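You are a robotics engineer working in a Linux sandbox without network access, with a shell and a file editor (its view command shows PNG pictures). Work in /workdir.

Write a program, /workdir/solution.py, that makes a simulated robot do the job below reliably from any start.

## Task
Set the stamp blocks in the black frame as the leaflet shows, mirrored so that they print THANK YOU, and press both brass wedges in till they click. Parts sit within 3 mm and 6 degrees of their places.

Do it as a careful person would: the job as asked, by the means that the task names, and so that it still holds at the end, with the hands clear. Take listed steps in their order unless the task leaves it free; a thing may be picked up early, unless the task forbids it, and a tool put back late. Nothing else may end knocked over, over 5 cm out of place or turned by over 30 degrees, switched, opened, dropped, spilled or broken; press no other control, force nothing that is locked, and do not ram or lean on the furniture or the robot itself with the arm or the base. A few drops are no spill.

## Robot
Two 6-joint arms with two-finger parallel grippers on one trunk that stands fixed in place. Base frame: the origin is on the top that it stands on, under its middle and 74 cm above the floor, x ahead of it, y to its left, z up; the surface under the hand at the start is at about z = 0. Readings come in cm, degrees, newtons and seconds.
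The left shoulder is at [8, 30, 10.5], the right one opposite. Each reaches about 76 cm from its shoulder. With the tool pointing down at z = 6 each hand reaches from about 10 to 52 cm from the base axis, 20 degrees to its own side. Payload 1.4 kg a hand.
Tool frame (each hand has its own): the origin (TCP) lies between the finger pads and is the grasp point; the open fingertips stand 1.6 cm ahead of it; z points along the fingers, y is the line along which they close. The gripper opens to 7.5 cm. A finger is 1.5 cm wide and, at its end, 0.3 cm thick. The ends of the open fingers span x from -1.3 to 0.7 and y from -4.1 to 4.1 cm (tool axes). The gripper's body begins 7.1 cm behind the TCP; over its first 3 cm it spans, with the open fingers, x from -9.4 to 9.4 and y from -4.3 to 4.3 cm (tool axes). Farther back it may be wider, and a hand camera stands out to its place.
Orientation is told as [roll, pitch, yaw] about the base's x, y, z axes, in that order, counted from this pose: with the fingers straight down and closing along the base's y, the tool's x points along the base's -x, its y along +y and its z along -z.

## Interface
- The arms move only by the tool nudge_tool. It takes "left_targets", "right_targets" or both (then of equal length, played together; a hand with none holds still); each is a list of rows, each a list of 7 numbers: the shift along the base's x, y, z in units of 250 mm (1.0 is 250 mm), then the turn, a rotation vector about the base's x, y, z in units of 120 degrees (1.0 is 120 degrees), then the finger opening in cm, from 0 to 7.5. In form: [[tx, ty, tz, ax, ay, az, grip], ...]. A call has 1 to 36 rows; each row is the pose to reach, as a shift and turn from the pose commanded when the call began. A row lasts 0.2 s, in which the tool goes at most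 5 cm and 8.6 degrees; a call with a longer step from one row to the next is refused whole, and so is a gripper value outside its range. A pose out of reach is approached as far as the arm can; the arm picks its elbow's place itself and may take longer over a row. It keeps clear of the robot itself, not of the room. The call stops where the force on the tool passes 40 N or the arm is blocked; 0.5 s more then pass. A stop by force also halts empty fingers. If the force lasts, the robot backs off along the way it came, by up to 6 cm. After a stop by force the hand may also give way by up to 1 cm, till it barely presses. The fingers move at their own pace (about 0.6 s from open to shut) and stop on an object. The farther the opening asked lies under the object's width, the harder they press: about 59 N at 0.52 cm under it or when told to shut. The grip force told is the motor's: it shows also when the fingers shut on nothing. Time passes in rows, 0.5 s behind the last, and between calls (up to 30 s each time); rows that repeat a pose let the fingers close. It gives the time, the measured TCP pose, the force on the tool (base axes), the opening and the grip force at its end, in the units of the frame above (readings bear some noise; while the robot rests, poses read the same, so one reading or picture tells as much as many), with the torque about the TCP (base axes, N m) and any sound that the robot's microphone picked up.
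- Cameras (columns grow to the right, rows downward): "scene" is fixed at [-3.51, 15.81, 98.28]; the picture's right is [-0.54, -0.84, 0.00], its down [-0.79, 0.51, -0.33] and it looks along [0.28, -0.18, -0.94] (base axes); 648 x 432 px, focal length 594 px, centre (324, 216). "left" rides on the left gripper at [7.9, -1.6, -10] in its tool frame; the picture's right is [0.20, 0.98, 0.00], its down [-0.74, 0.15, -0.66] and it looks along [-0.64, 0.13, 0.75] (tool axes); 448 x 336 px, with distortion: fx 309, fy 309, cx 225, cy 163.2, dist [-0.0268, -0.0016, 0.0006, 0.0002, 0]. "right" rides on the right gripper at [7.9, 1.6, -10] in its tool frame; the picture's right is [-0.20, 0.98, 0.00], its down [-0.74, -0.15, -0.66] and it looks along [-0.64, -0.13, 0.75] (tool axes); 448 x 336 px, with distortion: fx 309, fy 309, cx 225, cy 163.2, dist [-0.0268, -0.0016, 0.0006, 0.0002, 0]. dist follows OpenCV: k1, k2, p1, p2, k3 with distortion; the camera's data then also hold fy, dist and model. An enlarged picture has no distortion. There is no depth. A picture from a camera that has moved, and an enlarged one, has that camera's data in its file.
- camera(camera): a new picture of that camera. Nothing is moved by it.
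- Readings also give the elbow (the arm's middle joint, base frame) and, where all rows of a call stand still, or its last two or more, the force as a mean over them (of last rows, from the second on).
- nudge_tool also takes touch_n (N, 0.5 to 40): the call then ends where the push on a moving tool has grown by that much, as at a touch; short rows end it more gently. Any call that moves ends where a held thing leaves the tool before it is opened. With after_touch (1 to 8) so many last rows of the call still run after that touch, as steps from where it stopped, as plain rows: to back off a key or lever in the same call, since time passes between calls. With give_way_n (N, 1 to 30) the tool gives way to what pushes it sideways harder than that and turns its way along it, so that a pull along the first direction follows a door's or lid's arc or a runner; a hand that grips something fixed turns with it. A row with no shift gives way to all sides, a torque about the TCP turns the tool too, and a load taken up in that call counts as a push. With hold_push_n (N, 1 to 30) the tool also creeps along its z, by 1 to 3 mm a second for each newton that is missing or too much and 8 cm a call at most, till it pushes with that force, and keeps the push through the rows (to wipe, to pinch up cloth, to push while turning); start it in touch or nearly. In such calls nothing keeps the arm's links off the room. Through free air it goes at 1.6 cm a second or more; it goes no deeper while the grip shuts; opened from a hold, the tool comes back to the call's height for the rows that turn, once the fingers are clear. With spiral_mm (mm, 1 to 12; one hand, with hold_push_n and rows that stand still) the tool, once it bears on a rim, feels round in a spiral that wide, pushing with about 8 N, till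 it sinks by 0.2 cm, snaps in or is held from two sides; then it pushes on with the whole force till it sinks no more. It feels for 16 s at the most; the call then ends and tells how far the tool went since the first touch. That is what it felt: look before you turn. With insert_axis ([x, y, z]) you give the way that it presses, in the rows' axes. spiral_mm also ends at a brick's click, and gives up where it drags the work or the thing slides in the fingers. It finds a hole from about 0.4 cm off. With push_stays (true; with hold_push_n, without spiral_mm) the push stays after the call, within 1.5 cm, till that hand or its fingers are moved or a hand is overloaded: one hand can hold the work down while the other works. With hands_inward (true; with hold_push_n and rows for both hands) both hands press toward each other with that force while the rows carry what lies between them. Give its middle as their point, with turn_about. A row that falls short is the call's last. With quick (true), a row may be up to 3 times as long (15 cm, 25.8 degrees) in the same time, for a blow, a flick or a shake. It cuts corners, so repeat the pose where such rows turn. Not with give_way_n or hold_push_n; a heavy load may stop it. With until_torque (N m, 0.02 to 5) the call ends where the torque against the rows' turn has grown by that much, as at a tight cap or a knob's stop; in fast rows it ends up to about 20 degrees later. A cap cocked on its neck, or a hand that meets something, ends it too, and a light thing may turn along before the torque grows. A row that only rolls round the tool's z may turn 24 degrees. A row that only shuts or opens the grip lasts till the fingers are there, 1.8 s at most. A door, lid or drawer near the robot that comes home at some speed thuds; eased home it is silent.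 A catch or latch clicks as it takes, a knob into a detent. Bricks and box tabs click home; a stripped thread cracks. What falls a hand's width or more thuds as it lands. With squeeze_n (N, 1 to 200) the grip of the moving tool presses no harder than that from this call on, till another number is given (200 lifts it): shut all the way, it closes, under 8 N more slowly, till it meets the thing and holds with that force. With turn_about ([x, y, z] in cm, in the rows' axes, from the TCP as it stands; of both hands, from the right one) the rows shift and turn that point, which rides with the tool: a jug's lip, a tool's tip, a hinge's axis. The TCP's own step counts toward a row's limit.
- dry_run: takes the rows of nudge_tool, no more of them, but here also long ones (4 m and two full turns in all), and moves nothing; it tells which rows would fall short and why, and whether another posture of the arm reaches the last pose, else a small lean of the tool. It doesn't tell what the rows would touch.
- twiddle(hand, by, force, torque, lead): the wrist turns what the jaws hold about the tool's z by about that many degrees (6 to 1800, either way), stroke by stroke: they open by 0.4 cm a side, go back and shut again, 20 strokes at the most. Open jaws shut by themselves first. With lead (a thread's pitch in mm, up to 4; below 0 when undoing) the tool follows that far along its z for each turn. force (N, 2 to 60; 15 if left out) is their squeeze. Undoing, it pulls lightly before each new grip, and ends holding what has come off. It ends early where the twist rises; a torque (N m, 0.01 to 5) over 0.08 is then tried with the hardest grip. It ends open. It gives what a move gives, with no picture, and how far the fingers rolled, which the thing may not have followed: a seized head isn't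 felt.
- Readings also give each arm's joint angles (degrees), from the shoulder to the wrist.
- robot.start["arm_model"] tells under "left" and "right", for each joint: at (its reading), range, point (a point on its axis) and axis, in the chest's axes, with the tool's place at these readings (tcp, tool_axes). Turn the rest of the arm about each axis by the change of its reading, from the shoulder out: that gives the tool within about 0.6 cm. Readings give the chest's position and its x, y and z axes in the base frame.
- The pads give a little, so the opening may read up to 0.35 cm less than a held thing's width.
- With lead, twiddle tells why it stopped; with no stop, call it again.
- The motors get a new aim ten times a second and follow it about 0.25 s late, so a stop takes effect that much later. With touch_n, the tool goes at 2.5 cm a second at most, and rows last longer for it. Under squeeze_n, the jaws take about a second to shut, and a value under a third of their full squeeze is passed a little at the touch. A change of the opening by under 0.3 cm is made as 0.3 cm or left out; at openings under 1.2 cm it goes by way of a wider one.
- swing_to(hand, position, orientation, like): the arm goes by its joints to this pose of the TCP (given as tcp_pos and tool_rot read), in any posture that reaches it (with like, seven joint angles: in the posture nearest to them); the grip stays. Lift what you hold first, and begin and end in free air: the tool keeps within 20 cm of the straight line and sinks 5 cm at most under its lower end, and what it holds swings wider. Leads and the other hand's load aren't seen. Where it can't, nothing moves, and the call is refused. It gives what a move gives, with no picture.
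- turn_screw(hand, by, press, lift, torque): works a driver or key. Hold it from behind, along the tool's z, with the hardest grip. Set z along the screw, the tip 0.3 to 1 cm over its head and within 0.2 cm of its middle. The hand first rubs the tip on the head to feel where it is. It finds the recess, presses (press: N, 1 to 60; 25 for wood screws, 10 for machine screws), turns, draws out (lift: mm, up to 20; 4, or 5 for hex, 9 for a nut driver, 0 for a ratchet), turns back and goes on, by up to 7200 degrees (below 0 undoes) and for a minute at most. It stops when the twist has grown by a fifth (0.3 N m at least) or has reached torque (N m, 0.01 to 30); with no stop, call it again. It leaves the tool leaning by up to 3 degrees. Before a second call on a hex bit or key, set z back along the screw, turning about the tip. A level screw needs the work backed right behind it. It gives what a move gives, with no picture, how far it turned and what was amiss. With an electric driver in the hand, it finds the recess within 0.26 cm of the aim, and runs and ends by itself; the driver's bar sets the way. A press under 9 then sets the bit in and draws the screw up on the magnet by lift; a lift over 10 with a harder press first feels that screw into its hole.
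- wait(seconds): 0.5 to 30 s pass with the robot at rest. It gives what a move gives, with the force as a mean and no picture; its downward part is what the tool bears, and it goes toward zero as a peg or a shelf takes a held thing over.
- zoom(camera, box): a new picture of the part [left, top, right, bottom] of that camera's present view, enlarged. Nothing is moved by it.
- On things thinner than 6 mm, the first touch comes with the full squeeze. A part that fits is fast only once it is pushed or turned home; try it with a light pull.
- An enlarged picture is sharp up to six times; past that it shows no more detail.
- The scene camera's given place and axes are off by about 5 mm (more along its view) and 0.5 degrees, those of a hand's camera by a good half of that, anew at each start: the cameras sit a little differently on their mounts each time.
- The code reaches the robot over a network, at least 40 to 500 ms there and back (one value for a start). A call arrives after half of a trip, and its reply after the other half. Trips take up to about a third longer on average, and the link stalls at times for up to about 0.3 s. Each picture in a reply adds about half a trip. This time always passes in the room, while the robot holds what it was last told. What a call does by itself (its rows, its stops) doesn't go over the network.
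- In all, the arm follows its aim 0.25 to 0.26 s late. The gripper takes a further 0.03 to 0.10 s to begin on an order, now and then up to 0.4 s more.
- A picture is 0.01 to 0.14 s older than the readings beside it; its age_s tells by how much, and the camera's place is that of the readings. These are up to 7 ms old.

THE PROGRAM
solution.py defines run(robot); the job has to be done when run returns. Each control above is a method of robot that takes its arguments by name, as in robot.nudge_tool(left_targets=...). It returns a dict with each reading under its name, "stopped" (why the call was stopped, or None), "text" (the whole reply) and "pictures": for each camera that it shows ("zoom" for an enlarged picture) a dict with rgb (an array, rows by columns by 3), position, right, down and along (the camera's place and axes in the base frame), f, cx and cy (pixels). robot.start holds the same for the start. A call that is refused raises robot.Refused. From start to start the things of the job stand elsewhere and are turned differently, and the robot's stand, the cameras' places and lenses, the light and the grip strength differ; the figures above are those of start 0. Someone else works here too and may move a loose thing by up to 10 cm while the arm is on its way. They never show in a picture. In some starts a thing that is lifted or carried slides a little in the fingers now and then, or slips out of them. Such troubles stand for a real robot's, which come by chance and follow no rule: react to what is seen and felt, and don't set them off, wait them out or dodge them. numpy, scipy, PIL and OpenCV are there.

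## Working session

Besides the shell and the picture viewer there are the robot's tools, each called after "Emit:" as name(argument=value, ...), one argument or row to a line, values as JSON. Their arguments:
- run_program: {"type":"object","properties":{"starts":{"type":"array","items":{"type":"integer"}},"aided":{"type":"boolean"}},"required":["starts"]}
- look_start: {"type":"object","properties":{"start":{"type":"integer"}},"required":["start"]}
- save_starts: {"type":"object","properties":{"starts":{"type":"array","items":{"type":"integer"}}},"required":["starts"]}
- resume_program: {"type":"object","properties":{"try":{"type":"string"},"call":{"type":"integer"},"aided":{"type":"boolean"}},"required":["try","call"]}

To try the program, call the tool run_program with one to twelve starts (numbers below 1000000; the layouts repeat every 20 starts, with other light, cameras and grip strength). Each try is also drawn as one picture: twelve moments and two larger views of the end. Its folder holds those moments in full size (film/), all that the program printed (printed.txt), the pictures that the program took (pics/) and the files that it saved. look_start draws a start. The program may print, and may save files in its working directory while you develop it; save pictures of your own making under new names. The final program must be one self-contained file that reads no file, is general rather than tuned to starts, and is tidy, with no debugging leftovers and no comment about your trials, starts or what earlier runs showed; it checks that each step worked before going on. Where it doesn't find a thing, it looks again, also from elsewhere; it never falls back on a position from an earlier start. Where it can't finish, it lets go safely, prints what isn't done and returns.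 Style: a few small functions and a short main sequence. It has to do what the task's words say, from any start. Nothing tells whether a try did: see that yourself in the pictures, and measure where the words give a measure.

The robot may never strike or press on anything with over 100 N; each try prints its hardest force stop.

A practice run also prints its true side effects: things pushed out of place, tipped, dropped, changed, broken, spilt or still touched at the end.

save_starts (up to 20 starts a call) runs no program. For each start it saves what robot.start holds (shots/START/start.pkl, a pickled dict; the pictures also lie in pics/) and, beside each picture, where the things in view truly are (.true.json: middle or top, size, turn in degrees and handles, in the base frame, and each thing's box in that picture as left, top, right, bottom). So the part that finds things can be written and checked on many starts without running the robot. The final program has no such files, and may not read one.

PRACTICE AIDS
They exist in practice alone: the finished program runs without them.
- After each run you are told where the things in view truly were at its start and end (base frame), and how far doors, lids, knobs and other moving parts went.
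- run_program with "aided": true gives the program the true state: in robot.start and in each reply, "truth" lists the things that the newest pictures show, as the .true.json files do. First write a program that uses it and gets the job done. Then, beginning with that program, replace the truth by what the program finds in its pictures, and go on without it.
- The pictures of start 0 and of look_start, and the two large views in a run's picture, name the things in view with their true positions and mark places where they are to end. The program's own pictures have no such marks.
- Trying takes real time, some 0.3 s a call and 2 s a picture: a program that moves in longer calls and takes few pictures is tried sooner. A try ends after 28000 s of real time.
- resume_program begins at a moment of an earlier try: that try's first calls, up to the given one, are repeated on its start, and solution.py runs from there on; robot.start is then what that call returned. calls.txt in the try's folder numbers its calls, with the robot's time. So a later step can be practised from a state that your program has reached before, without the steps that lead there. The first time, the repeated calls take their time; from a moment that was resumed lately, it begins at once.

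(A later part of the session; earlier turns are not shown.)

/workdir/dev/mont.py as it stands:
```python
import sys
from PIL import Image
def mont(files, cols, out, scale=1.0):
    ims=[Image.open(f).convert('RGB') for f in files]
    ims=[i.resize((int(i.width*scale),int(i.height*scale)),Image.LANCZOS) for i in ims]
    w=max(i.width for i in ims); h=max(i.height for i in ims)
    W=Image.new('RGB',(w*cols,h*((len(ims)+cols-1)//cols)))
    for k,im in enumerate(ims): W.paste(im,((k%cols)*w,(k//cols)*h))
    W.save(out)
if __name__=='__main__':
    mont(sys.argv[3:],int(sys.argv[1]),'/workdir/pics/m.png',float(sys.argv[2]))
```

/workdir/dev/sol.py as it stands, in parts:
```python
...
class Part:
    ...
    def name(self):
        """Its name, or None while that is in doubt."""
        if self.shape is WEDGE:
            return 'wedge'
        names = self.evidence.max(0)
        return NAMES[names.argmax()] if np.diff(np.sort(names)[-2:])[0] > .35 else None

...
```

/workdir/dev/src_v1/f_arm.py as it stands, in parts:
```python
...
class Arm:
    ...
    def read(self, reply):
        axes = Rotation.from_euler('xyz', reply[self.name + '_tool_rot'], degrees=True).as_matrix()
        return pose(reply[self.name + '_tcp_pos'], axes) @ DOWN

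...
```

```bash
cd /workdir; for s in 0 1; do echo "=== $s"; grep -E "insert|  at |tip|TROUBLE|check|see_load|frame sup|press|TEXT|STOPPED" runs/015_start$s/dbg.txt | sed 's/up\[.*TRUE/TRUE/; s/see_load \[[^]]*\]/see_load/' | tr -s ' ' | cut -c1-130 | sed -n '28,150p'; done
```

```text
=== 0
 127 237 at [0.38 0.31 1.51 7.38 0.17 0.12] F [-0.1 -0.7 0.5] 2 
 128 238 at [ 0.36 0.27 1.5 7.12 0.31 -0.17] F [ 2. -0.5 0.2] 2 
 129 244 at [ 0.35 0.09 -0.01 0.42 0.24 -0.04] F [ 1.8 -1.4 -0.1] 26 
 130 246 at [-0.11 0.14 0.01 0.41 0.24 0.17] F [-1.2 -0.6 -0.6] 7 
 131 247 tip [0.15 0.07 0.36] F [-1.4 0.5 1.1] 1 
 133 249 check sup 0.29 sh 0.64 miss 0.09 [-0.03 -0.06 0.01 0.06 -0.54 0.31] A [27.91 -1.3 2.8 ] TRUE err [ 0.06 -0. 0. ] yaw -90/
 142 269 insert left lean 0
 144 276 frame sup 3.99 sh 0.46 [-0.01 0.01 -0.19] err [-0. -0.01 0. ] yaw -90/-90.0 tilt 0/0
 145 276 see_load change [-0.07 -0.06 0.06 0.32 3.32 -0.19] err [-0.02 -0.12 -0.02] yaw -90/-90.0 tilt 3/1
 146 280 at [0.44 0.28 2.83 6.88 0.01 0.11] F [2.8 1.9 0.4] 8 
 147 281 at [0.49 0.15 1.45 7.08 0.13 0.11] F [1.3 1.9 2.1] 3 
 148 287 at [ 0.43 0.03 -0.02 0.01 0.01 0.02] F [-4. -3.4 -1.9] 26 
 149 289 at [ 0.03 -0.15 -0.03 -0.22 -0.06 -0.08] F [-2.7 -0.5 -1.3] 7 
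 150 290 tip [-0.04 -0.08 0.19] F [-2.3 -0.7 -0.5] 1 
 152 292 check sup 0.59 sh 0.49 miss 0.23 [-0.17 0.04 -0.04 -0.77 -0.44 -1.12] H [27.9 -2.91 2.8 ] TRUE err [-0.05 0.09 0. ] yaw -
 167 321 insert right lean 30
 169 326 frame sup 1.33 sh 0.60 [-0.01 -0.04 0.38] err [-0.01 -0.05 0. ] yaw -90/-90.0 tilt 0/0
 170 326 see_load change [-0.03 -0.04 -0.08 0. 2.84 -0.13] err [-0.03 0.01 -0.05] yaw -90/-91.0 tilt 3/2
 171 329 at [ 0.56 0.13 2.9 7.07 -0.24 -0.32] F [-0.8 1.2 0.4] 8 
 172 331 at [ 0.53 0.12 1.31 7.04 0.12 -0.1 ] F [-3. 1.8 1.8] 3 
 173 332 at [ 0.62 0.07 1.14 6.68 -0.32 0.01] F [ 0.7 -0.8 -1.5] 2 
 174 333 at [ 0.56 0.17 1.26 6.99 -0.35 -0.04] F [ 0.1 0.4 -1.7] 2 
 175 334 at [ 0.6 0.16 1.39 7. -0.25 -0.11] F [ 0.8 -0.2 -3.7] 2 
 176 340 at [ 0.49 0.04 0.01 0.59 -0.06 -0.21] F [ 0.5 -1. 0.6] 26 
 177 342 at [0.05 0.07 0.01 0.09 0.11 0.09] F [-1.6 1.3 -0.1] 8 
 178 344 tip [0.45 0.02 0.48] F [ 0.5 -2. -1.7] 1 
 180 346 check sup 0.50 sh 0.65 miss 0.12 [-0.04 -0.1 0.02 0.01 0.51 -0.32] T [27.89 -4.55 2.8 ] TRUE err [0.04 0.05 0. ] yaw -90/
 194 379 see_load change [ 0.15 -0.01 0.27 -0.03 -2.77 0.04] err [ 0.2 -0.12 -0.2 ] yaw 124/-112.0 tilt 87/90
 208 408 STOPPED stopped in row 7 (right hand): the held thing left the tool; the commanded pose is now the measured one
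 208 408 TROUBLE in nudge the part has slipped out of the fingers
 223 437 see_load change [-0. -0.05 -0.06 0.03 -0.78 -0.11] err [-0.02 0.09 0.06] yaw 177/11.0 tilt 91/90
 241 477 insert right lean 52
 243 484 frame sup 1.40 sh 0.62 [ 0.01 0.12 -0.11] err [-0. 0.07 0. ] yaw -90/-90.0 tilt 0/0
 244 484 see_load change [ 0.11 -0.02 0.03 -0.06 0.48 0.06] err [-0.05 0.09 0.07] yaw -90/-90.0 tilt 1/2
 245 488 at [ 0.15 0.12 2.84 6.5 -0.42 -0.35] F [-0.8 1.2 -0.6] 8 
 246 489 at [ 0.06 -0.01 1.35 6.58 -0.22 0.33] F [0.5 0.7 0.3] 3 
 247 490 at [ 0.17 0.05 1.22 6.67 -0.38 -0.18] F [ 0.4 1.5 -0.7] 2 
 248 491 at [0.09 0.1 1.33 6.76 0.09 0.2 ] F [ 0.4 -1.1 -0.3] 2 
 249 492 at [-0.01 0.2 1.42 6.87 0.14 -0.11] F [-0.4 -0.3 -1. ] 2 
 250 498 at [-0.03 0.04 0.18 0.24 0.43 -0.01] F [ 0.4 -1.1 -0.3] 26 
 251 500 tip [-0.09 0.05 0.71] F [-0.1 -1.4 -0.2] 1 
 253 502 check sup 0.51 sh 0.61 miss 0.16 [-0.03 -0.01 0.09 0.31 0.49 1.09] wedge [27.9 -5.89 2.75] TRUE err [ 0.05 0.21 -0.15] ya
 253 502 ==== press wedge cpu 44
 253 502 press
 255 508 frame sup 2.52 sh 0.46 [-0.01 -0.05 -0.07] err [-0.01 0.02 0. ] yaw -90/-90.0 tilt 0/0
 256 510 tip [0.1 0.09 4.2 ] F [ 2.5 -1.8 -1.2] 1 
 257 512 tip [0.13 0. 1.65] F [-4.5 4.6 1.6] 5 
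 258 517 tip [ 0.11 -0.04 1.26] F [-1.3 3.2 8.9] 20 {'hold_push_n': 8}
 259 518 tip [ 0.11 -0.06 1.26] F [ 0.8 -2.1 5.5] 2 
 260 519 tip [ 0.12 -0.04 1.25] F [ 1.6 -2.3 5.8] 2 
 261 521 tip [ 0.14 -0.01 1.28] F [0.3 0.3 4.3] 2 
 262 522 tip [ 0.14 -0.01 1.28] F [-0. 0.5 4.7] 2 
 263 526 tip [ 0.13 -0.04 1.17] F [ 0.2 1.4 15.2] 20 {'hold_push_n': 14}
 264 528 tip [ 0.09 -0.04 1.18] F [ 4.7 -2.7 10.6] 2 
 265 529 tip [0.16 0.03 1.19] F [ 1.3 -1.7 9.1] 2 
 266 530 tip [ 0.1 -0.02 1.22] F [0.3 0.4 9.4] 2 
 267 531 tip [ 0.13 -0.01 1.22] F [-0.3 1.5 9.7] 2 
 268 536 TEXT heard: snap
 268 536 tip [ 0.15 -0.01 1.04] F [-1.2 2. 20.5] 20 {'hold_push_n': 20}
 269 538 tip [0.16 0.02 1.05] F [ 1.6 -1.1 15.9] 3 
 270 539 tip [0.12 0.01 1.1 ] F [-1.1 3.5 16. ] 2 
 271 540 tip [0.15 0.02 1.08] F [-0.4 0.2 14.6] 2 
 272 541 tip [0.15 0.02 1.08] F [ 0.3 0.2 14. ] 2 
 272 541 TROUBLE in reach something holds the hand up
 272 541 press
 276 548 TROUBLE in reach something holds the hand up
 276 548 press
 278 550 frame sup 2.45 sh 0.35 [-0.03 0.08 -0.01] err [-0.04 0.09 0. ] yaw -90/-90.0 tilt 0/0
 279 552 tip [1.37 0.4 1.3 ] F [ 0.4 -1. 2.2] 1 
 280 554 tip [0.91 0.31 0.91] F [4.2 2.5 5.4] 4 
 281 555 tip [0.89 0.29 0.93] F [7.3 0.9 2.2] 3 
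 282 557 tip [0.9 0.31 0.92] F [4.8 0.7 2.1] 4 
 283 558 tip [0.89 0.3 0.92] F [3.9 2.2 1.9] 4 
 283 558 TROUBLE in reach something holds the hand up
 283 558 press
 284 560 TEXT heard: pop
 287 565 TROUBLE in reach something holds the hand up
 287 565 press
 291 580 frame sup 5.22 sh 0.74 [ 0.06 -0.06 -0.08] err [ 0.02 -0.06 0. ] yaw -90/-90.0 tilt 0/0
 292 582 tip [ 0.15 -0.17 4.07] F [0.5 1.1 0.5] 1 
 293 584 tip [0.06 0.06 1.57] F [0.9 0.8 0.3] 5 
 294 585 tip [0.18 0.04 1.47] F [2.5 1. 1.2] 2 
 295 586 tip [0.08 0.01 1.56] F [ 0.4 0.9 -0.5] 2 
 296 587 tip [0.17 0.01 1.74] F [1.2 0.8 0.6] 2 
 297 592 tip [0.27 0.08 1.08] F [2.4 1.2 9.8] 20 {'hold_push_n': 8}
 298 593 tip [0.22 0.11 1.12] F [-1.7 -2.2 4.2] 2 
 299 594 tip [0.25 0.05 1.14] F [1.7 0.8 4.6] 2 
 300 596 tip [0.25 0.1 1.17] F [1.5 0.9 5.1] 2 
 301 597 tip [0.23 0.09 1.15] F [ 0. -0.3 4.4] 2 
 301 597 TROUBLE in reach something holds the hand up
 301 597 press
 309 617 frame sup 2.93 sh 0.46 [-0.03 0.02 0.16] err [-0.01 -0.04 0. ] yaw -90/-90.0 tilt 0/0
 310 619 tip [0.2 0.09 4.15] F [ 1.2 -1.1 0. ] 1 
 311 621 tip [0.04 0.02 1.66] F [0.6 0.1 0.9] 5 
 312 622 tip [ 0.23 -0.02 1.51] F [ 0. -0.6 0.3] 2 
 313 623 tip [ 0.19 -0.04 1.51] F [ 1.6 -0.8 -1.2] 2 
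 314 624 tip [0.16 0.06 1.71] F [ 0.3 0.5 -0.9] 2 
 315 629 tip [0.02 0.07 1.32] F [-1.2 2.3 9.5] 20 {'hold_push_n': 8}
 316 630 tip [0.04 0. 1.33] F [ 3.9 -2.6 4.5] 2 
 317 631 tip [0.07 0.06 1.32] F [ 1.3 -2. 4.9] 2 
 318 632 tip [0.06 0.05 1.3 ] F [ 1.4 -0.1 5.1] 2 
 319 634 tip [0.09 0.08 1.32] F [-0.9 0.6 5.9] 2 
 320 638 tip [0.04 0.07 1.26] F [-0.4 1.3 14.7] 20 {'hold_push_n': 14}
 321 640 tip [0.03 0.04 1.25] F [ 2.6 -0.1 10.1] 2 
 322 641 tip [0.04 0.06 1.28] F [ 0.7 0.2 11.3] 2 
 323 642 tip [0.1 0.13 1.27] F [ 0.2 -1.3 10.4] 2 
 324 643 tip [0.06 0.08 1.27] F [ 1.4 -0.9 9.4] 2 
 325 648 TEXT heard: snap
 325 648 tip [0. 0.07 1.07] F [-0.6 0.8 20.8] 20 {'hold_push_n': 20}
 326 649 tip [0.09 0.1 1.09] F [ 2.1 -0.8 18.5] 3 
 327 651 tip [0.05 0.06 1.1 ] F [ 2.2 -0.1 16.5] 2 
 328 652 tip [0.05 0.08 1.11] F [ 0.6 0.4 16.5] 2 
 329 653 tip [0.05 0.08 1.11] F [-0.1 0.8 15.3] 2 
 329 653 TROUBLE in reach something holds the hand up
 329 653 press
 333 660 TROUBLE in reach something holds the hand up
 333 660 press
 335 666 frame sup 2.07 sh 0.73 [-0. 0.02 -0. ] err [-0.01 -0.02 0. ] yaw -90/-90.0 tilt 0/0
 336 668 tip [0.69 0.04 0.17] F [0.4 0.2 1.6] 1 
 337 669 TEXT heard: pop
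 337 669 tip [0.63 0.08 1.46] F [ 1.4 -0.6 -0.9] 4 
 338 670 tip [0.51 0.03 1.66] F [ 1.8 -1.2 -2.3] 2 
 339 672 tip [ 0.54 -0.02 1.43] F [-0.9 1.7 -1. ] 2 
=== 1
 150 267 check sup 0.77 sh 0.65 miss 0.15 [-0.05 -0.04 0.03 0.06 1.22 -0.62] K [33.9 3.43 2.8 ] TRUE err [-0.05 0.03 0. ] yaw -90/
 159 284 insert right lean 15
 161 292 frame sup 4.11 sh 0.39 [ 0.01 -0.01 -0.05] err [ 0. -0.03 0. ] yaw -90/-90.0 tilt 0/0
 162 292 see_load change [-0.03 0.03 -0.15 -0.02 3.34 0.01] err [-0.2 0.05 0.01] yaw -90/-90.0 tilt 4/1
 163 295 at [ 0.34 0.27 2.75 6.67 -0.19 0.01] F [-1.7 1.6 -0.1] 8 
 164 296 at [ 0.46 0.33 2.87 7.24 -0.18 -0.06] F [-1.7 1.1 -0.6] 2 
 165 297 at [0.37 0.23 1.42 6.96 0.11 0.02] F [ 0.4 -0.1 1. ] 3 
 166 303 at [0.19 0.1 1. 0.53 1.12 0.02] F [ 1. -2. 3.3] 26 
 166 303 TROUBLE in insert the part did not go into the channel
 166 303 insert right lean 18
 169 306 frame sup 3.91 sh 0.38 [-0.01 0. -0.01] err [-0.01 -0.03 0. ] yaw -90/-90.0 tilt 0/0
 170 306 see_load change [ 0.11 -0.06 -0.19 0.01 -2.2 -0. ] err [-0.11 -0.14 0.15] yaw -90/-90.0 tilt 2/3
 171 309 at [ 0.42 0.24 2.9 6.71 0.1 -0.03] F [-1.6 1.6 0.3] 8 
 172 310 at [0.39 0.19 1.37 7.08 0.02 0.08] F [ 1.4 -0.6 0.6] 3 
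 173 316 at [ 0.33 0.25 1.12 1.1 0.69 -0.07] F [ 2.3 -2.4 1.9] 26 
 173 316 TROUBLE in insert the part did not go into the channel
 178 322 see_load change [ 0.04 -0.05 -0.07 0.07 1.35 -0.05] err [-0.09 0.03 0.16] yaw -150/-150.0 tilt 1/1
 199 358 insert left lean -0
 201 362 frame sup 3.35 sh 0.58 [ 0.02 0.04 -0.04] err [0.01 0.02 0. ] yaw -90/-90.0 tilt 0/0
 202 362 see_load change [ 0.14 -0.07 0.12 0.28 3.97 -0.22] err [ 0. -0.17 -0.08] yaw -90/-90.0 tilt 4/0
 203 366 at [ 0.51 0.25 2.95 6.57 -0.06 -0.16] F [2.5 2.3 1. ] 8 
 204 367 at [ 0.56 0.24 1.58 7.1 -0.06 0.08] F [2.1 2.6 0.5] 3 
 205 368 at [ 0.52 0.35 1.53 7.08 -0.16 0.03] F [1.3 0.7 1.5] 2 
 206 369 at [ 0.55 0.3 1.54 7.08 -0.16 -0.04] F [-0.5 0.2 0.1] 2 
 207 370 at [ 0.59 0.33 1.54 7.18 -0.26 -0.02] F [0.7 0.7 0.3] 2 
 208 376 at [ 0.45 0.07 0.15 -0.07 -0. 0.02] F [4.7 3.1 0.4] 26 
 209 378 at [ 0.04 -0.04 0.18 -0.17 -0.03 0.01] F [-1.5 -0.6 -0.8] 7 
 210 379 tip [0.11 0.05 0.45] F [1.8 2.1 0.8] 1 
 212 381 check sup 0.58 sh 0.53 miss 0.11 [ 0.03 0.03 0.02 -0.19 -0.98 -0.21] N [33.92 1.85 2.8 ] TRUE err [0.07 0.05 0. ] yaw -90
 225 408 see_load change [ 0.04 -0.1 -0.05 0.19 -0.7 -0.1 ] err [ 0.03 -0.04 0.01] yaw 0/1.0 tilt 1/1
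 238 429 insert left lean 0
 240 435 frame sup 3.27 sh 0.53 [-0. -0. -0.11] err [0.01 0.02 0. ] yaw -90/-90.0 tilt 0/0
 241 435 see_load change [-0.01 -0.08 -0.03 0.11 0.28 -0.02] err [-0.01 -0.03 0.02] yaw -90/-90.0 tilt 0/0
 242 438 at [ 0.39 0.2 2.84 6.87 0.06 -0.14] F [-4.3 -2.5 -2.6] 7 
 243 439 at [ 0.44 0.24 1.41 7.19 -0.03 0.17] F [-0.6 0.3 0.5] 3 
 244 445 at [ 0.47 0.17 0.88 0.9 -0.57 -0.2 ] F [-2. -3.4 3.2] 25 
 244 445 TROUBLE in insert the part did not go into the channel
 244 445 insert left lean 0
 247 448 frame sup 3.21 sh 0.53 [-0. -0.02 -0.02] err [ 0. -0. 0.] yaw -90/-90.0 tilt 0/0
 248 448 see_load change [-0.02 -0.01 0. 0.07 0.93 -0.01] err [ 0.02 -0.02 0.08] yaw -90/-90.0 tilt 1/0
 249 450 at [ 0.34 0.29 2.86 6.89 0.23 -0.04] F [1.4 1.9 1.2] 7 
 250 452 at [ 0.61 0.24 1.64 7.1 -0.17 -0.11] F [1.1 1. 0.8] 3 
 251 453 at [0.42 0.27 1.36 7.21 0.04 0.23] F [1.3 0.4 0.6] 2 
 252 454 at [ 0.37 0.17 1.63 6.8 0.02 -0.27] F [-1.2 -0.8 -1. ] 2 
 253 455 at [ 0.51 0.29 1.51 7.3 -0.07 0.08] F [ 0.3 0.1 -0.2] 2 
 254 461 at [ 0.3 0.08 0.05 -0.23 0.31 0.04] F [-0.4 -1.6 -1.4] 26 
 255 463 at [-0.15 -0.08 0.14 -0.24 0.2 0.14] F [-2.5 -0.7 0.1] 7 
 256 464 tip [-0.13 0.02 0.23] F [0.4 0.3 0.8] 1 
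 258 466 check sup 0.65 sh 0.53 miss 0.18 [ 0.05 0.02 0.02 -0.2 -0.92 1.37] A [33.91 0.21 2.8 ] TRUE err [0.06 0.01 0. ] yaw -90/-
 266 478 insert left lean 0
 268 481 frame sup 2.69 sh 0.45 [0.02 0. 0.03] err [0.02 0. 0. ] yaw -90/-90.0 tilt 0/0
 269 481 see_load change [-0. -0.07 0.06 0.26 3.61 -0.11] err [ 0.01 -0.15 -0.08] yaw -90/-90.0 tilt 3/1
 270 484 at [ 0.4 0.16 2.81 6.77 0.3 -0.04] F [0.5 0.5 0.2] 8 
 271 485 at [0.46 0.24 1.42 7.17 0.1 0.01] F [ 4.5 2.1 -0.1] 3 
 272 491 at [0.41 0.04 0.02 0.35 0.23 0.14] F [-1.9 -1.6 0. ] 26 
 273 493 at [ 0.07 -0.17 0.06 -0.36 -0.17 0.08] F [-1.8 -0.5 -0.7] 7 
 274 494 tip [ 0.08 -0.04 0.09] F [-2. -1.6 -1. ] 1 
 276 496 check sup 0.63 sh 0.49 miss 0.22 [-0.16 0.02 -0.04 -0.74 0.61 -1.04] H [33.91 -1.4 2.8 ] TRUE err [-0.04 0.1 0. ] yaw -90
 285 517 insert left lean -0
 288 528 frame sup 2.81 sh 0.44 [ 0.03 -0.01 -0.21] err [ 0.04 -0.01 0. ] yaw -91/-90.0 tilt 0/0
 289 528 see_load change [-0.05 -0.08 -0.04 0.15 0.46 -0.06] err [-0.03 -0.03 0.01] yaw -90/-90.0 tilt 1/1
 290 531 at [0.48 0.2 2.77 6.74 0.3 0.01] F [1.6 1.5 0.5] 8 
 291 532 at [0.4 0.26 1.42 7.34 0.1 0.05] F [-0.5 0.1 -0.3] 3 
 292 538 at [ 0.37 0.01 0.1 0.14 0.35 -0.01] F [-2.7 -1.8 0.1] 25 
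 293 540 at [ 0.01 -0.13 0.14 -0.29 -0.02 -0.12] F [-2.2 -1. -0.9] 7 
 294 541 tip [-0.03 -0.05 0.14] F [-7. -4.5 -2.1] 1 
 296 543 check sup 0.68 sh 0.57 miss 0.18 [ 0.15 -0.05 0.04 0.17 0.33 0.48] T [33.92 -3.03 2.8 ] TRUE err [0.07 0.17 0. ] yaw -91/
 305 562 TROUBLE in take the fingers did not close on the part
 328 619 see_load change [-0.33 0.01 0.63 0.04 -2.52 -0.06] err [-0.11 -0.16 -0.36] yaw -150/-150.0 tilt 3/1
 347 654 insert right lean 30
 349 659 frame sup 3.03 sh 0.64 [-0.04 -0. 0.49] err [ 0.01 -0.01 0. ] yaw -90/-90.0 tilt 0/0
 350 659 see_load change [ 0.01 -0.01 -0.03 0. 0.46 -0. ] err [-0.19 -0.13 0.11] yaw -91/-91.0 tilt 1/1
 351 662 at [-0.1 0.29 2.91 6.75 -0.1 -0.09] F [-1.1 1.3 -0.8] 8 
 352 663 at [ 0.02 0.29 1.47 7.44 -0.16 0.19] F [ 0.4 -0.8 0.5] 3 
 353 669 at [-0.17 0.32 1.05 0.91 0.68 -0.22] F [ 2.4 -2.8 5.2] 26 
 353 669 TROUBLE in insert the part did not go into the channel
 353 669 insert right lean 30
 356 672 frame sup 2.72 sh 0.64 [-0.01 0.02 0.02] err [-0. 0.01 0. ] yaw -90/-90.0 tilt 0/0
 357 672 see_load change [ 0.02 -0.01 -0.03 -0.01 0.13 -0.07] err [-0.21 -0.23 0.11] yaw -90/-90.0 tilt 0/1
 358 675 at [-0.08 0.17 2.75 6.82 -0.48 0.1 ] F [-1.4 1.3 0.1] 7 
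 359 676 at [ 0. 0.09 2.84 6.73 -0.08 0.14] F [-0.1 -1. -0.9] 2 
 360 677 at [ 0.09 0.31 1.41 6.89 -0.49 -0.2 ] F [-0.3 0.2 1.1] 3 
 361 678 at [ 0.01 0.21 1.18 6.8 -0.19 0.02] F [-0.9 0.9 -0.3] 2 
 362 679 at [ 0.12 0.07 1.29 6.55 -0.19 0. ] F [ 0.2 0.7 -1. ] 2 
 363 680 at [-0.06 0.25 1.61 7.06 0.02 0.05] F [ 0.4 1.6 -0.6] 2 
 364 687 at [-0.1 0.35 1.06 1.4 0.58 -0.27] F [ 1. -2.9 3.8] 27 
 364 687 TROUBLE in insert the part did not go into the channel
 364 687 insert right lean 31
 367 690 frame sup 2.49 sh 0.64 [0. 0.01 0.01] err [-0. 0.02 0. ] yaw -90/-90.0 tilt 0/0
 368 690 see_load change [ 0.07 -0.03 -0.09 0.14 0.56 -0.19] err [-0.11 -0.33 0.21] yaw -90/-90.0 tilt 1/0
 369 692 at [-0.08 0.18 2.79 7.02 -0.29 0.14] F [-1.6 1.6 0.2] 7 
 370 694 at [ 0.14 0.14 1.32 6.66 -0.32 -0.32] F [-0.2 -0.4 -0.4] 3 
 371 695 at [ 0.1 0.19 1.3 6.98 -0.28 0.19] F [0.2 0.8 0.2] 2 
 372 696 at [ 0.04 0.14 1.34 6.82 -0.1 0.02] F [ 1.2 -1.2 -0.5] 2 
 373 697 at [ 0.05 0.21 1.49 6.91 -0.11 -0.19] F [ 0.7 -1. -0.7] 2 
 374 703 at [-0.05 0.16 1.1 1.1 0.29 -0.19] F [ 3.1 -3.4 3.5] 26 
 374 703 TROUBLE in insert the part did not go into the channel
 374 703 insert right lean 31
 377 706 frame sup 2.57 sh 0.63 [ 0.01 -0.01 0.03] err [0.01 0.01 0. ] yaw -90/-90.0 tilt 0/0
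 378 706 see_load change [ 0.06 -0.06 -0.08 0.12 0.23 -0.03] err [-0.1 -0.37 0.19] yaw -90/-90.0 tilt 1/0
 379 709 at [ 0.08 0.29 2.8 6.91 -0.3 -0.34] F [ 2.8 -4.6 -1.3] 7 
 380 710 at [ 0.13 0.12 1.23 6.72 -0.58 0.12] F [-0.3 0.2 1.4] 3 
 381 711 at [ 0.18 0.18 1.24 6.64 -0.4 -0.1 ] F [-1. -0.4 -0.7] 2 
 382 712 at [ 0.11 0.08 1.26 6.56 -0.41 -0.22] F [0.2 0.8 0. ] 2 
 383 713 at [ 0.12 0.16 1.27 6.72 -0.39 -0.03] F [-0.6 0.3 -0.3] 2 
 384 719 at [ 0.05 0.19 1.14 1.04 0.49 -0.44] F [ 1.9 -2.5 3.2] 26 
 384 719 TROUBLE in insert the part did not go into the channel
 384 719 insert right lean 31
 387 722 frame sup 2.34 sh 0.63 [-0. 0.02 -0.02] err [ 0.01 -0.07 0. ] yaw -90/-90.0 tilt 0/0
 388 722 see_load change [ 0.03 -0.01 -0.04 -0.01 0.23 -0.04] err [-0.07 -0.45 0.18] yaw -90/-90.0 tilt 0/1
 389 725 at [-0.04 0.25 2.81 6.71 -0.12 0.11] F [-1. 2. -0.5] 7 
 390 726 at [-0.17 0.3 2.62 6.94 0.53 -0.54] F [1.7 0.1 8.7] 3 
 391 728 at [-0.21 0.3 2.62 7.59 0.88 -0.04] F [ 1.9 -1.5 7.1] 3 
 392 729 at [-0.25 0.32 2.63 7.75 1.09 0.15] F [ 1.1 -0.5 9.6] 3 
 393 730 at [-0.29 0.36 2.62 7.76 1.08 -0.04] F [ 2. -0.9 8. ] 3 
 393 730 TROUBLE in reach something holds the hand up
 393 730 insert right lean 32
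 396 734 frame sup 2.86 sh 0.64 [0.01 0.01 0.05] err [ 0.02 -0.06 0. ] yaw -90/-90.0 tilt 0/0
 397 734 see_load change [-0.07 -0. 0.08 0.03 -0.59 -0.12] err [-0.02 -0.35 0.14] yaw -90/-90.0 tilt 0/1
 398 737 at [-0.06 0.23 2.85 6.65 -0.16 -0.15] F [-0.1 0.7 0.2] 7 
 399 738 at [ 0.08 0.15 1.34 6.9 -0.43 0.16] F [ 0.3 0.4 -0.3] 3 
 400 739 at [ 0.06 0.16 1.25 6.83 -0.25 -0.13] F [ 1.1 -0.5 -1. ] 2 
 401 740 at [ 0.12 0.22 1.42 6.99 -0.15 -0.08] F [-0.9 0.4 -1.4] 2 
```

```bash
cd /workdir
cat > dev/t_ins.py <<'E'
import re,glob,numpy as np
def vec(s): return np.array([float(x) for x in re.findall(r'-?\d+\.?\d*',s)])
for f in sorted(glob.glob('/workdir/runs/015_start*/dbg.txt')):
    L=open(f).read().splitlines(); out=[]; name=''
    for i,l in enumerate(L):
        if '==== advance' in l: name=l.split()[4]
        m=re.search(r' insert (left|right) lean (-?\d+)',l)
        if not m: continue
        err=None; ats=[]; res='?'; fr=None
        for k in L[i+1:i+20]:
            if 'frame sup' in k: fr=vec(re.search(r'err \[([^]]*)\]',k).group(1))
            if 'see_load' in k: err=vec(re.search(r'err \[([^]]*)\]',k).group(1))
            if ' at [' in k: ats.append(vec(re.search(r'at \[([^]]*)\]',k).group(1)))
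            if 'TROUBLE' in k: res='F' if 'channel' in k else 'T'; break
            if ' check ' in k: res='ok'; break
        if err is None or fr is None or len(err)<3: continue
        out.append('%s%s%s:%+.2f%s'%(name[0],m.group(1)[0],m.group(2),err[0]-fr[0],'' if res=='ok' else res))
    print(f.split('/')[-2][4:],' '.join(out))
E
python3 dev/t_ins.py; python3 dev/mont.py 3 1 runs/015_start1/d0162_load.jpg runs/015_start1/d0350_load.jpg runs/015_start1/d0388_load.jpg runs/015_start1/d0202_load.jpg runs/015_start1/d0241_load.jpg runs/015_start1/d0349_frame.jpg
```

```text
start0 Kl15:-0.02 Nl0:+0.04 Ar15:-0.06 Hl0:-0.02 Tr30:-0.02 wr52:-0.05
start1 Kl0:+0.00F Kl-1:+0.01F Kr15:-0.15 Nr15:-0.20F Nr18:-0.10F Nl-0:-0.01 Al0:-0.02F Al0:+0.02 Hl0:-0.01 Tl-0:-0.07 wr30:-0.20F wr30:-0.21F wr31:-0.11F wr31:-0.11F wr31:-0.08T wr32:-0.04F wr31:-0.06F wr31:-0.11F wr31:-0.07F wr31:+0.02F
start10 Kl15:+0.04F Kl16:+0.03F Kr15:+0.00 Nr15:+0.02 Ar15:-0.06 Hr15:-0.03F Hr17:-0.10F Hr37:-0.05F Hr43:+0.04 Tr38:-0.03 wr30:-0.02F wr31:-0.06F wr31:-0.06F wr53:-0.02F wr53:-0.03
start11 Kr0:-0.10 Nr15:-0.03F Nr17:-0.10F Nr37:+0.01 Ar15:-0.08 Hr15:-0.12F Hr17:-0.10 Tr15:-0.05 wr52:-0.07
start12 Kl37:-0.01F Kl15:-0.13F Kl1:-0.16F Kr15:+0.00F Kr18:+0.02F Kr38:+0.00
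start3 Kl0:-0.02F Kl-11:+0.04 Nr15:+0.02 Al0:-0.18 Hl-0:-0.01F Hl-1:-0.06F Hr15:+0.10F Hr37:+0.04 Tl-0:-0.07 wl0:-0.19T wl1:-0.20T wr30:+0.13T wr31:-0.05F wr32:-0.11F wr31:-0.13F wl0:-0.27F wl3:-0.24F wl4:-0.20F
start4 Kr-0:+0.02 Nr15:-0.03F Nr19:-0.08F Nr37:-0.01F Nr39:-0.03 Ar15:+0.01F Ar17:+0.02F Ar37:+0.04F Ar39:-0.04 Hr15:-0.04F Hr19:-0.08F Hr37:-0.04F Hr39:+0.01F Hr43:-0.08F Hr-37:-0.06 Tr15:+0.02F Tr17:-0.01F Tr-37:-0.15 wr52:-0.04F wr30:-0.09F wr-45:-0.15F wr-45:-0.11T wr-45:-0.06
start5 Kr0:+0.02 Nr15:+0.00 Ar15:+0.02 Hr15:-0.07F Hr19:-0.05F Hr37:-0.08 Tr15:-0.06 wr30:-0.03F wr30:-0.07F
start6 Kr15:+0.03 Nl-0:-0.02 Al-0:-0.13 Hl0:-0.07T Hr15:+0.02F Hr19:-0.06F Hr37:+0.03 Tl-0:-0.10F Tr30:+0.03 wr53:+0.09F wr49:-0.01F wr30:-0.00F wr33:-0.03F wl0:-0.18F wl4:-0.17T wl2:-0.17F
start7 Kr15:-0.01 Nr15:+0.00 Al0:-0.05F Al1:-0.04 Hr15:-0.05 Tl0:-0.03
start8 Kr15:-0.01 Nr15:-0.04F Nr17:-0.06F Nl-0:+0.02F Nl4:+0.02 Ar15:-0.06 Hl-0:-0.01F Hl4:+0.05 Tr15:-0.05F Tr3:-0.02
start9 Kl15:-0.03F Kl-2:+0.03 Nr15:-0.01F Nr20:-0.07 Ar15:-0.01 Hr15:-0.02F Hr19:-0.01 Tl-0:-0.05 wr30:-0.04
```

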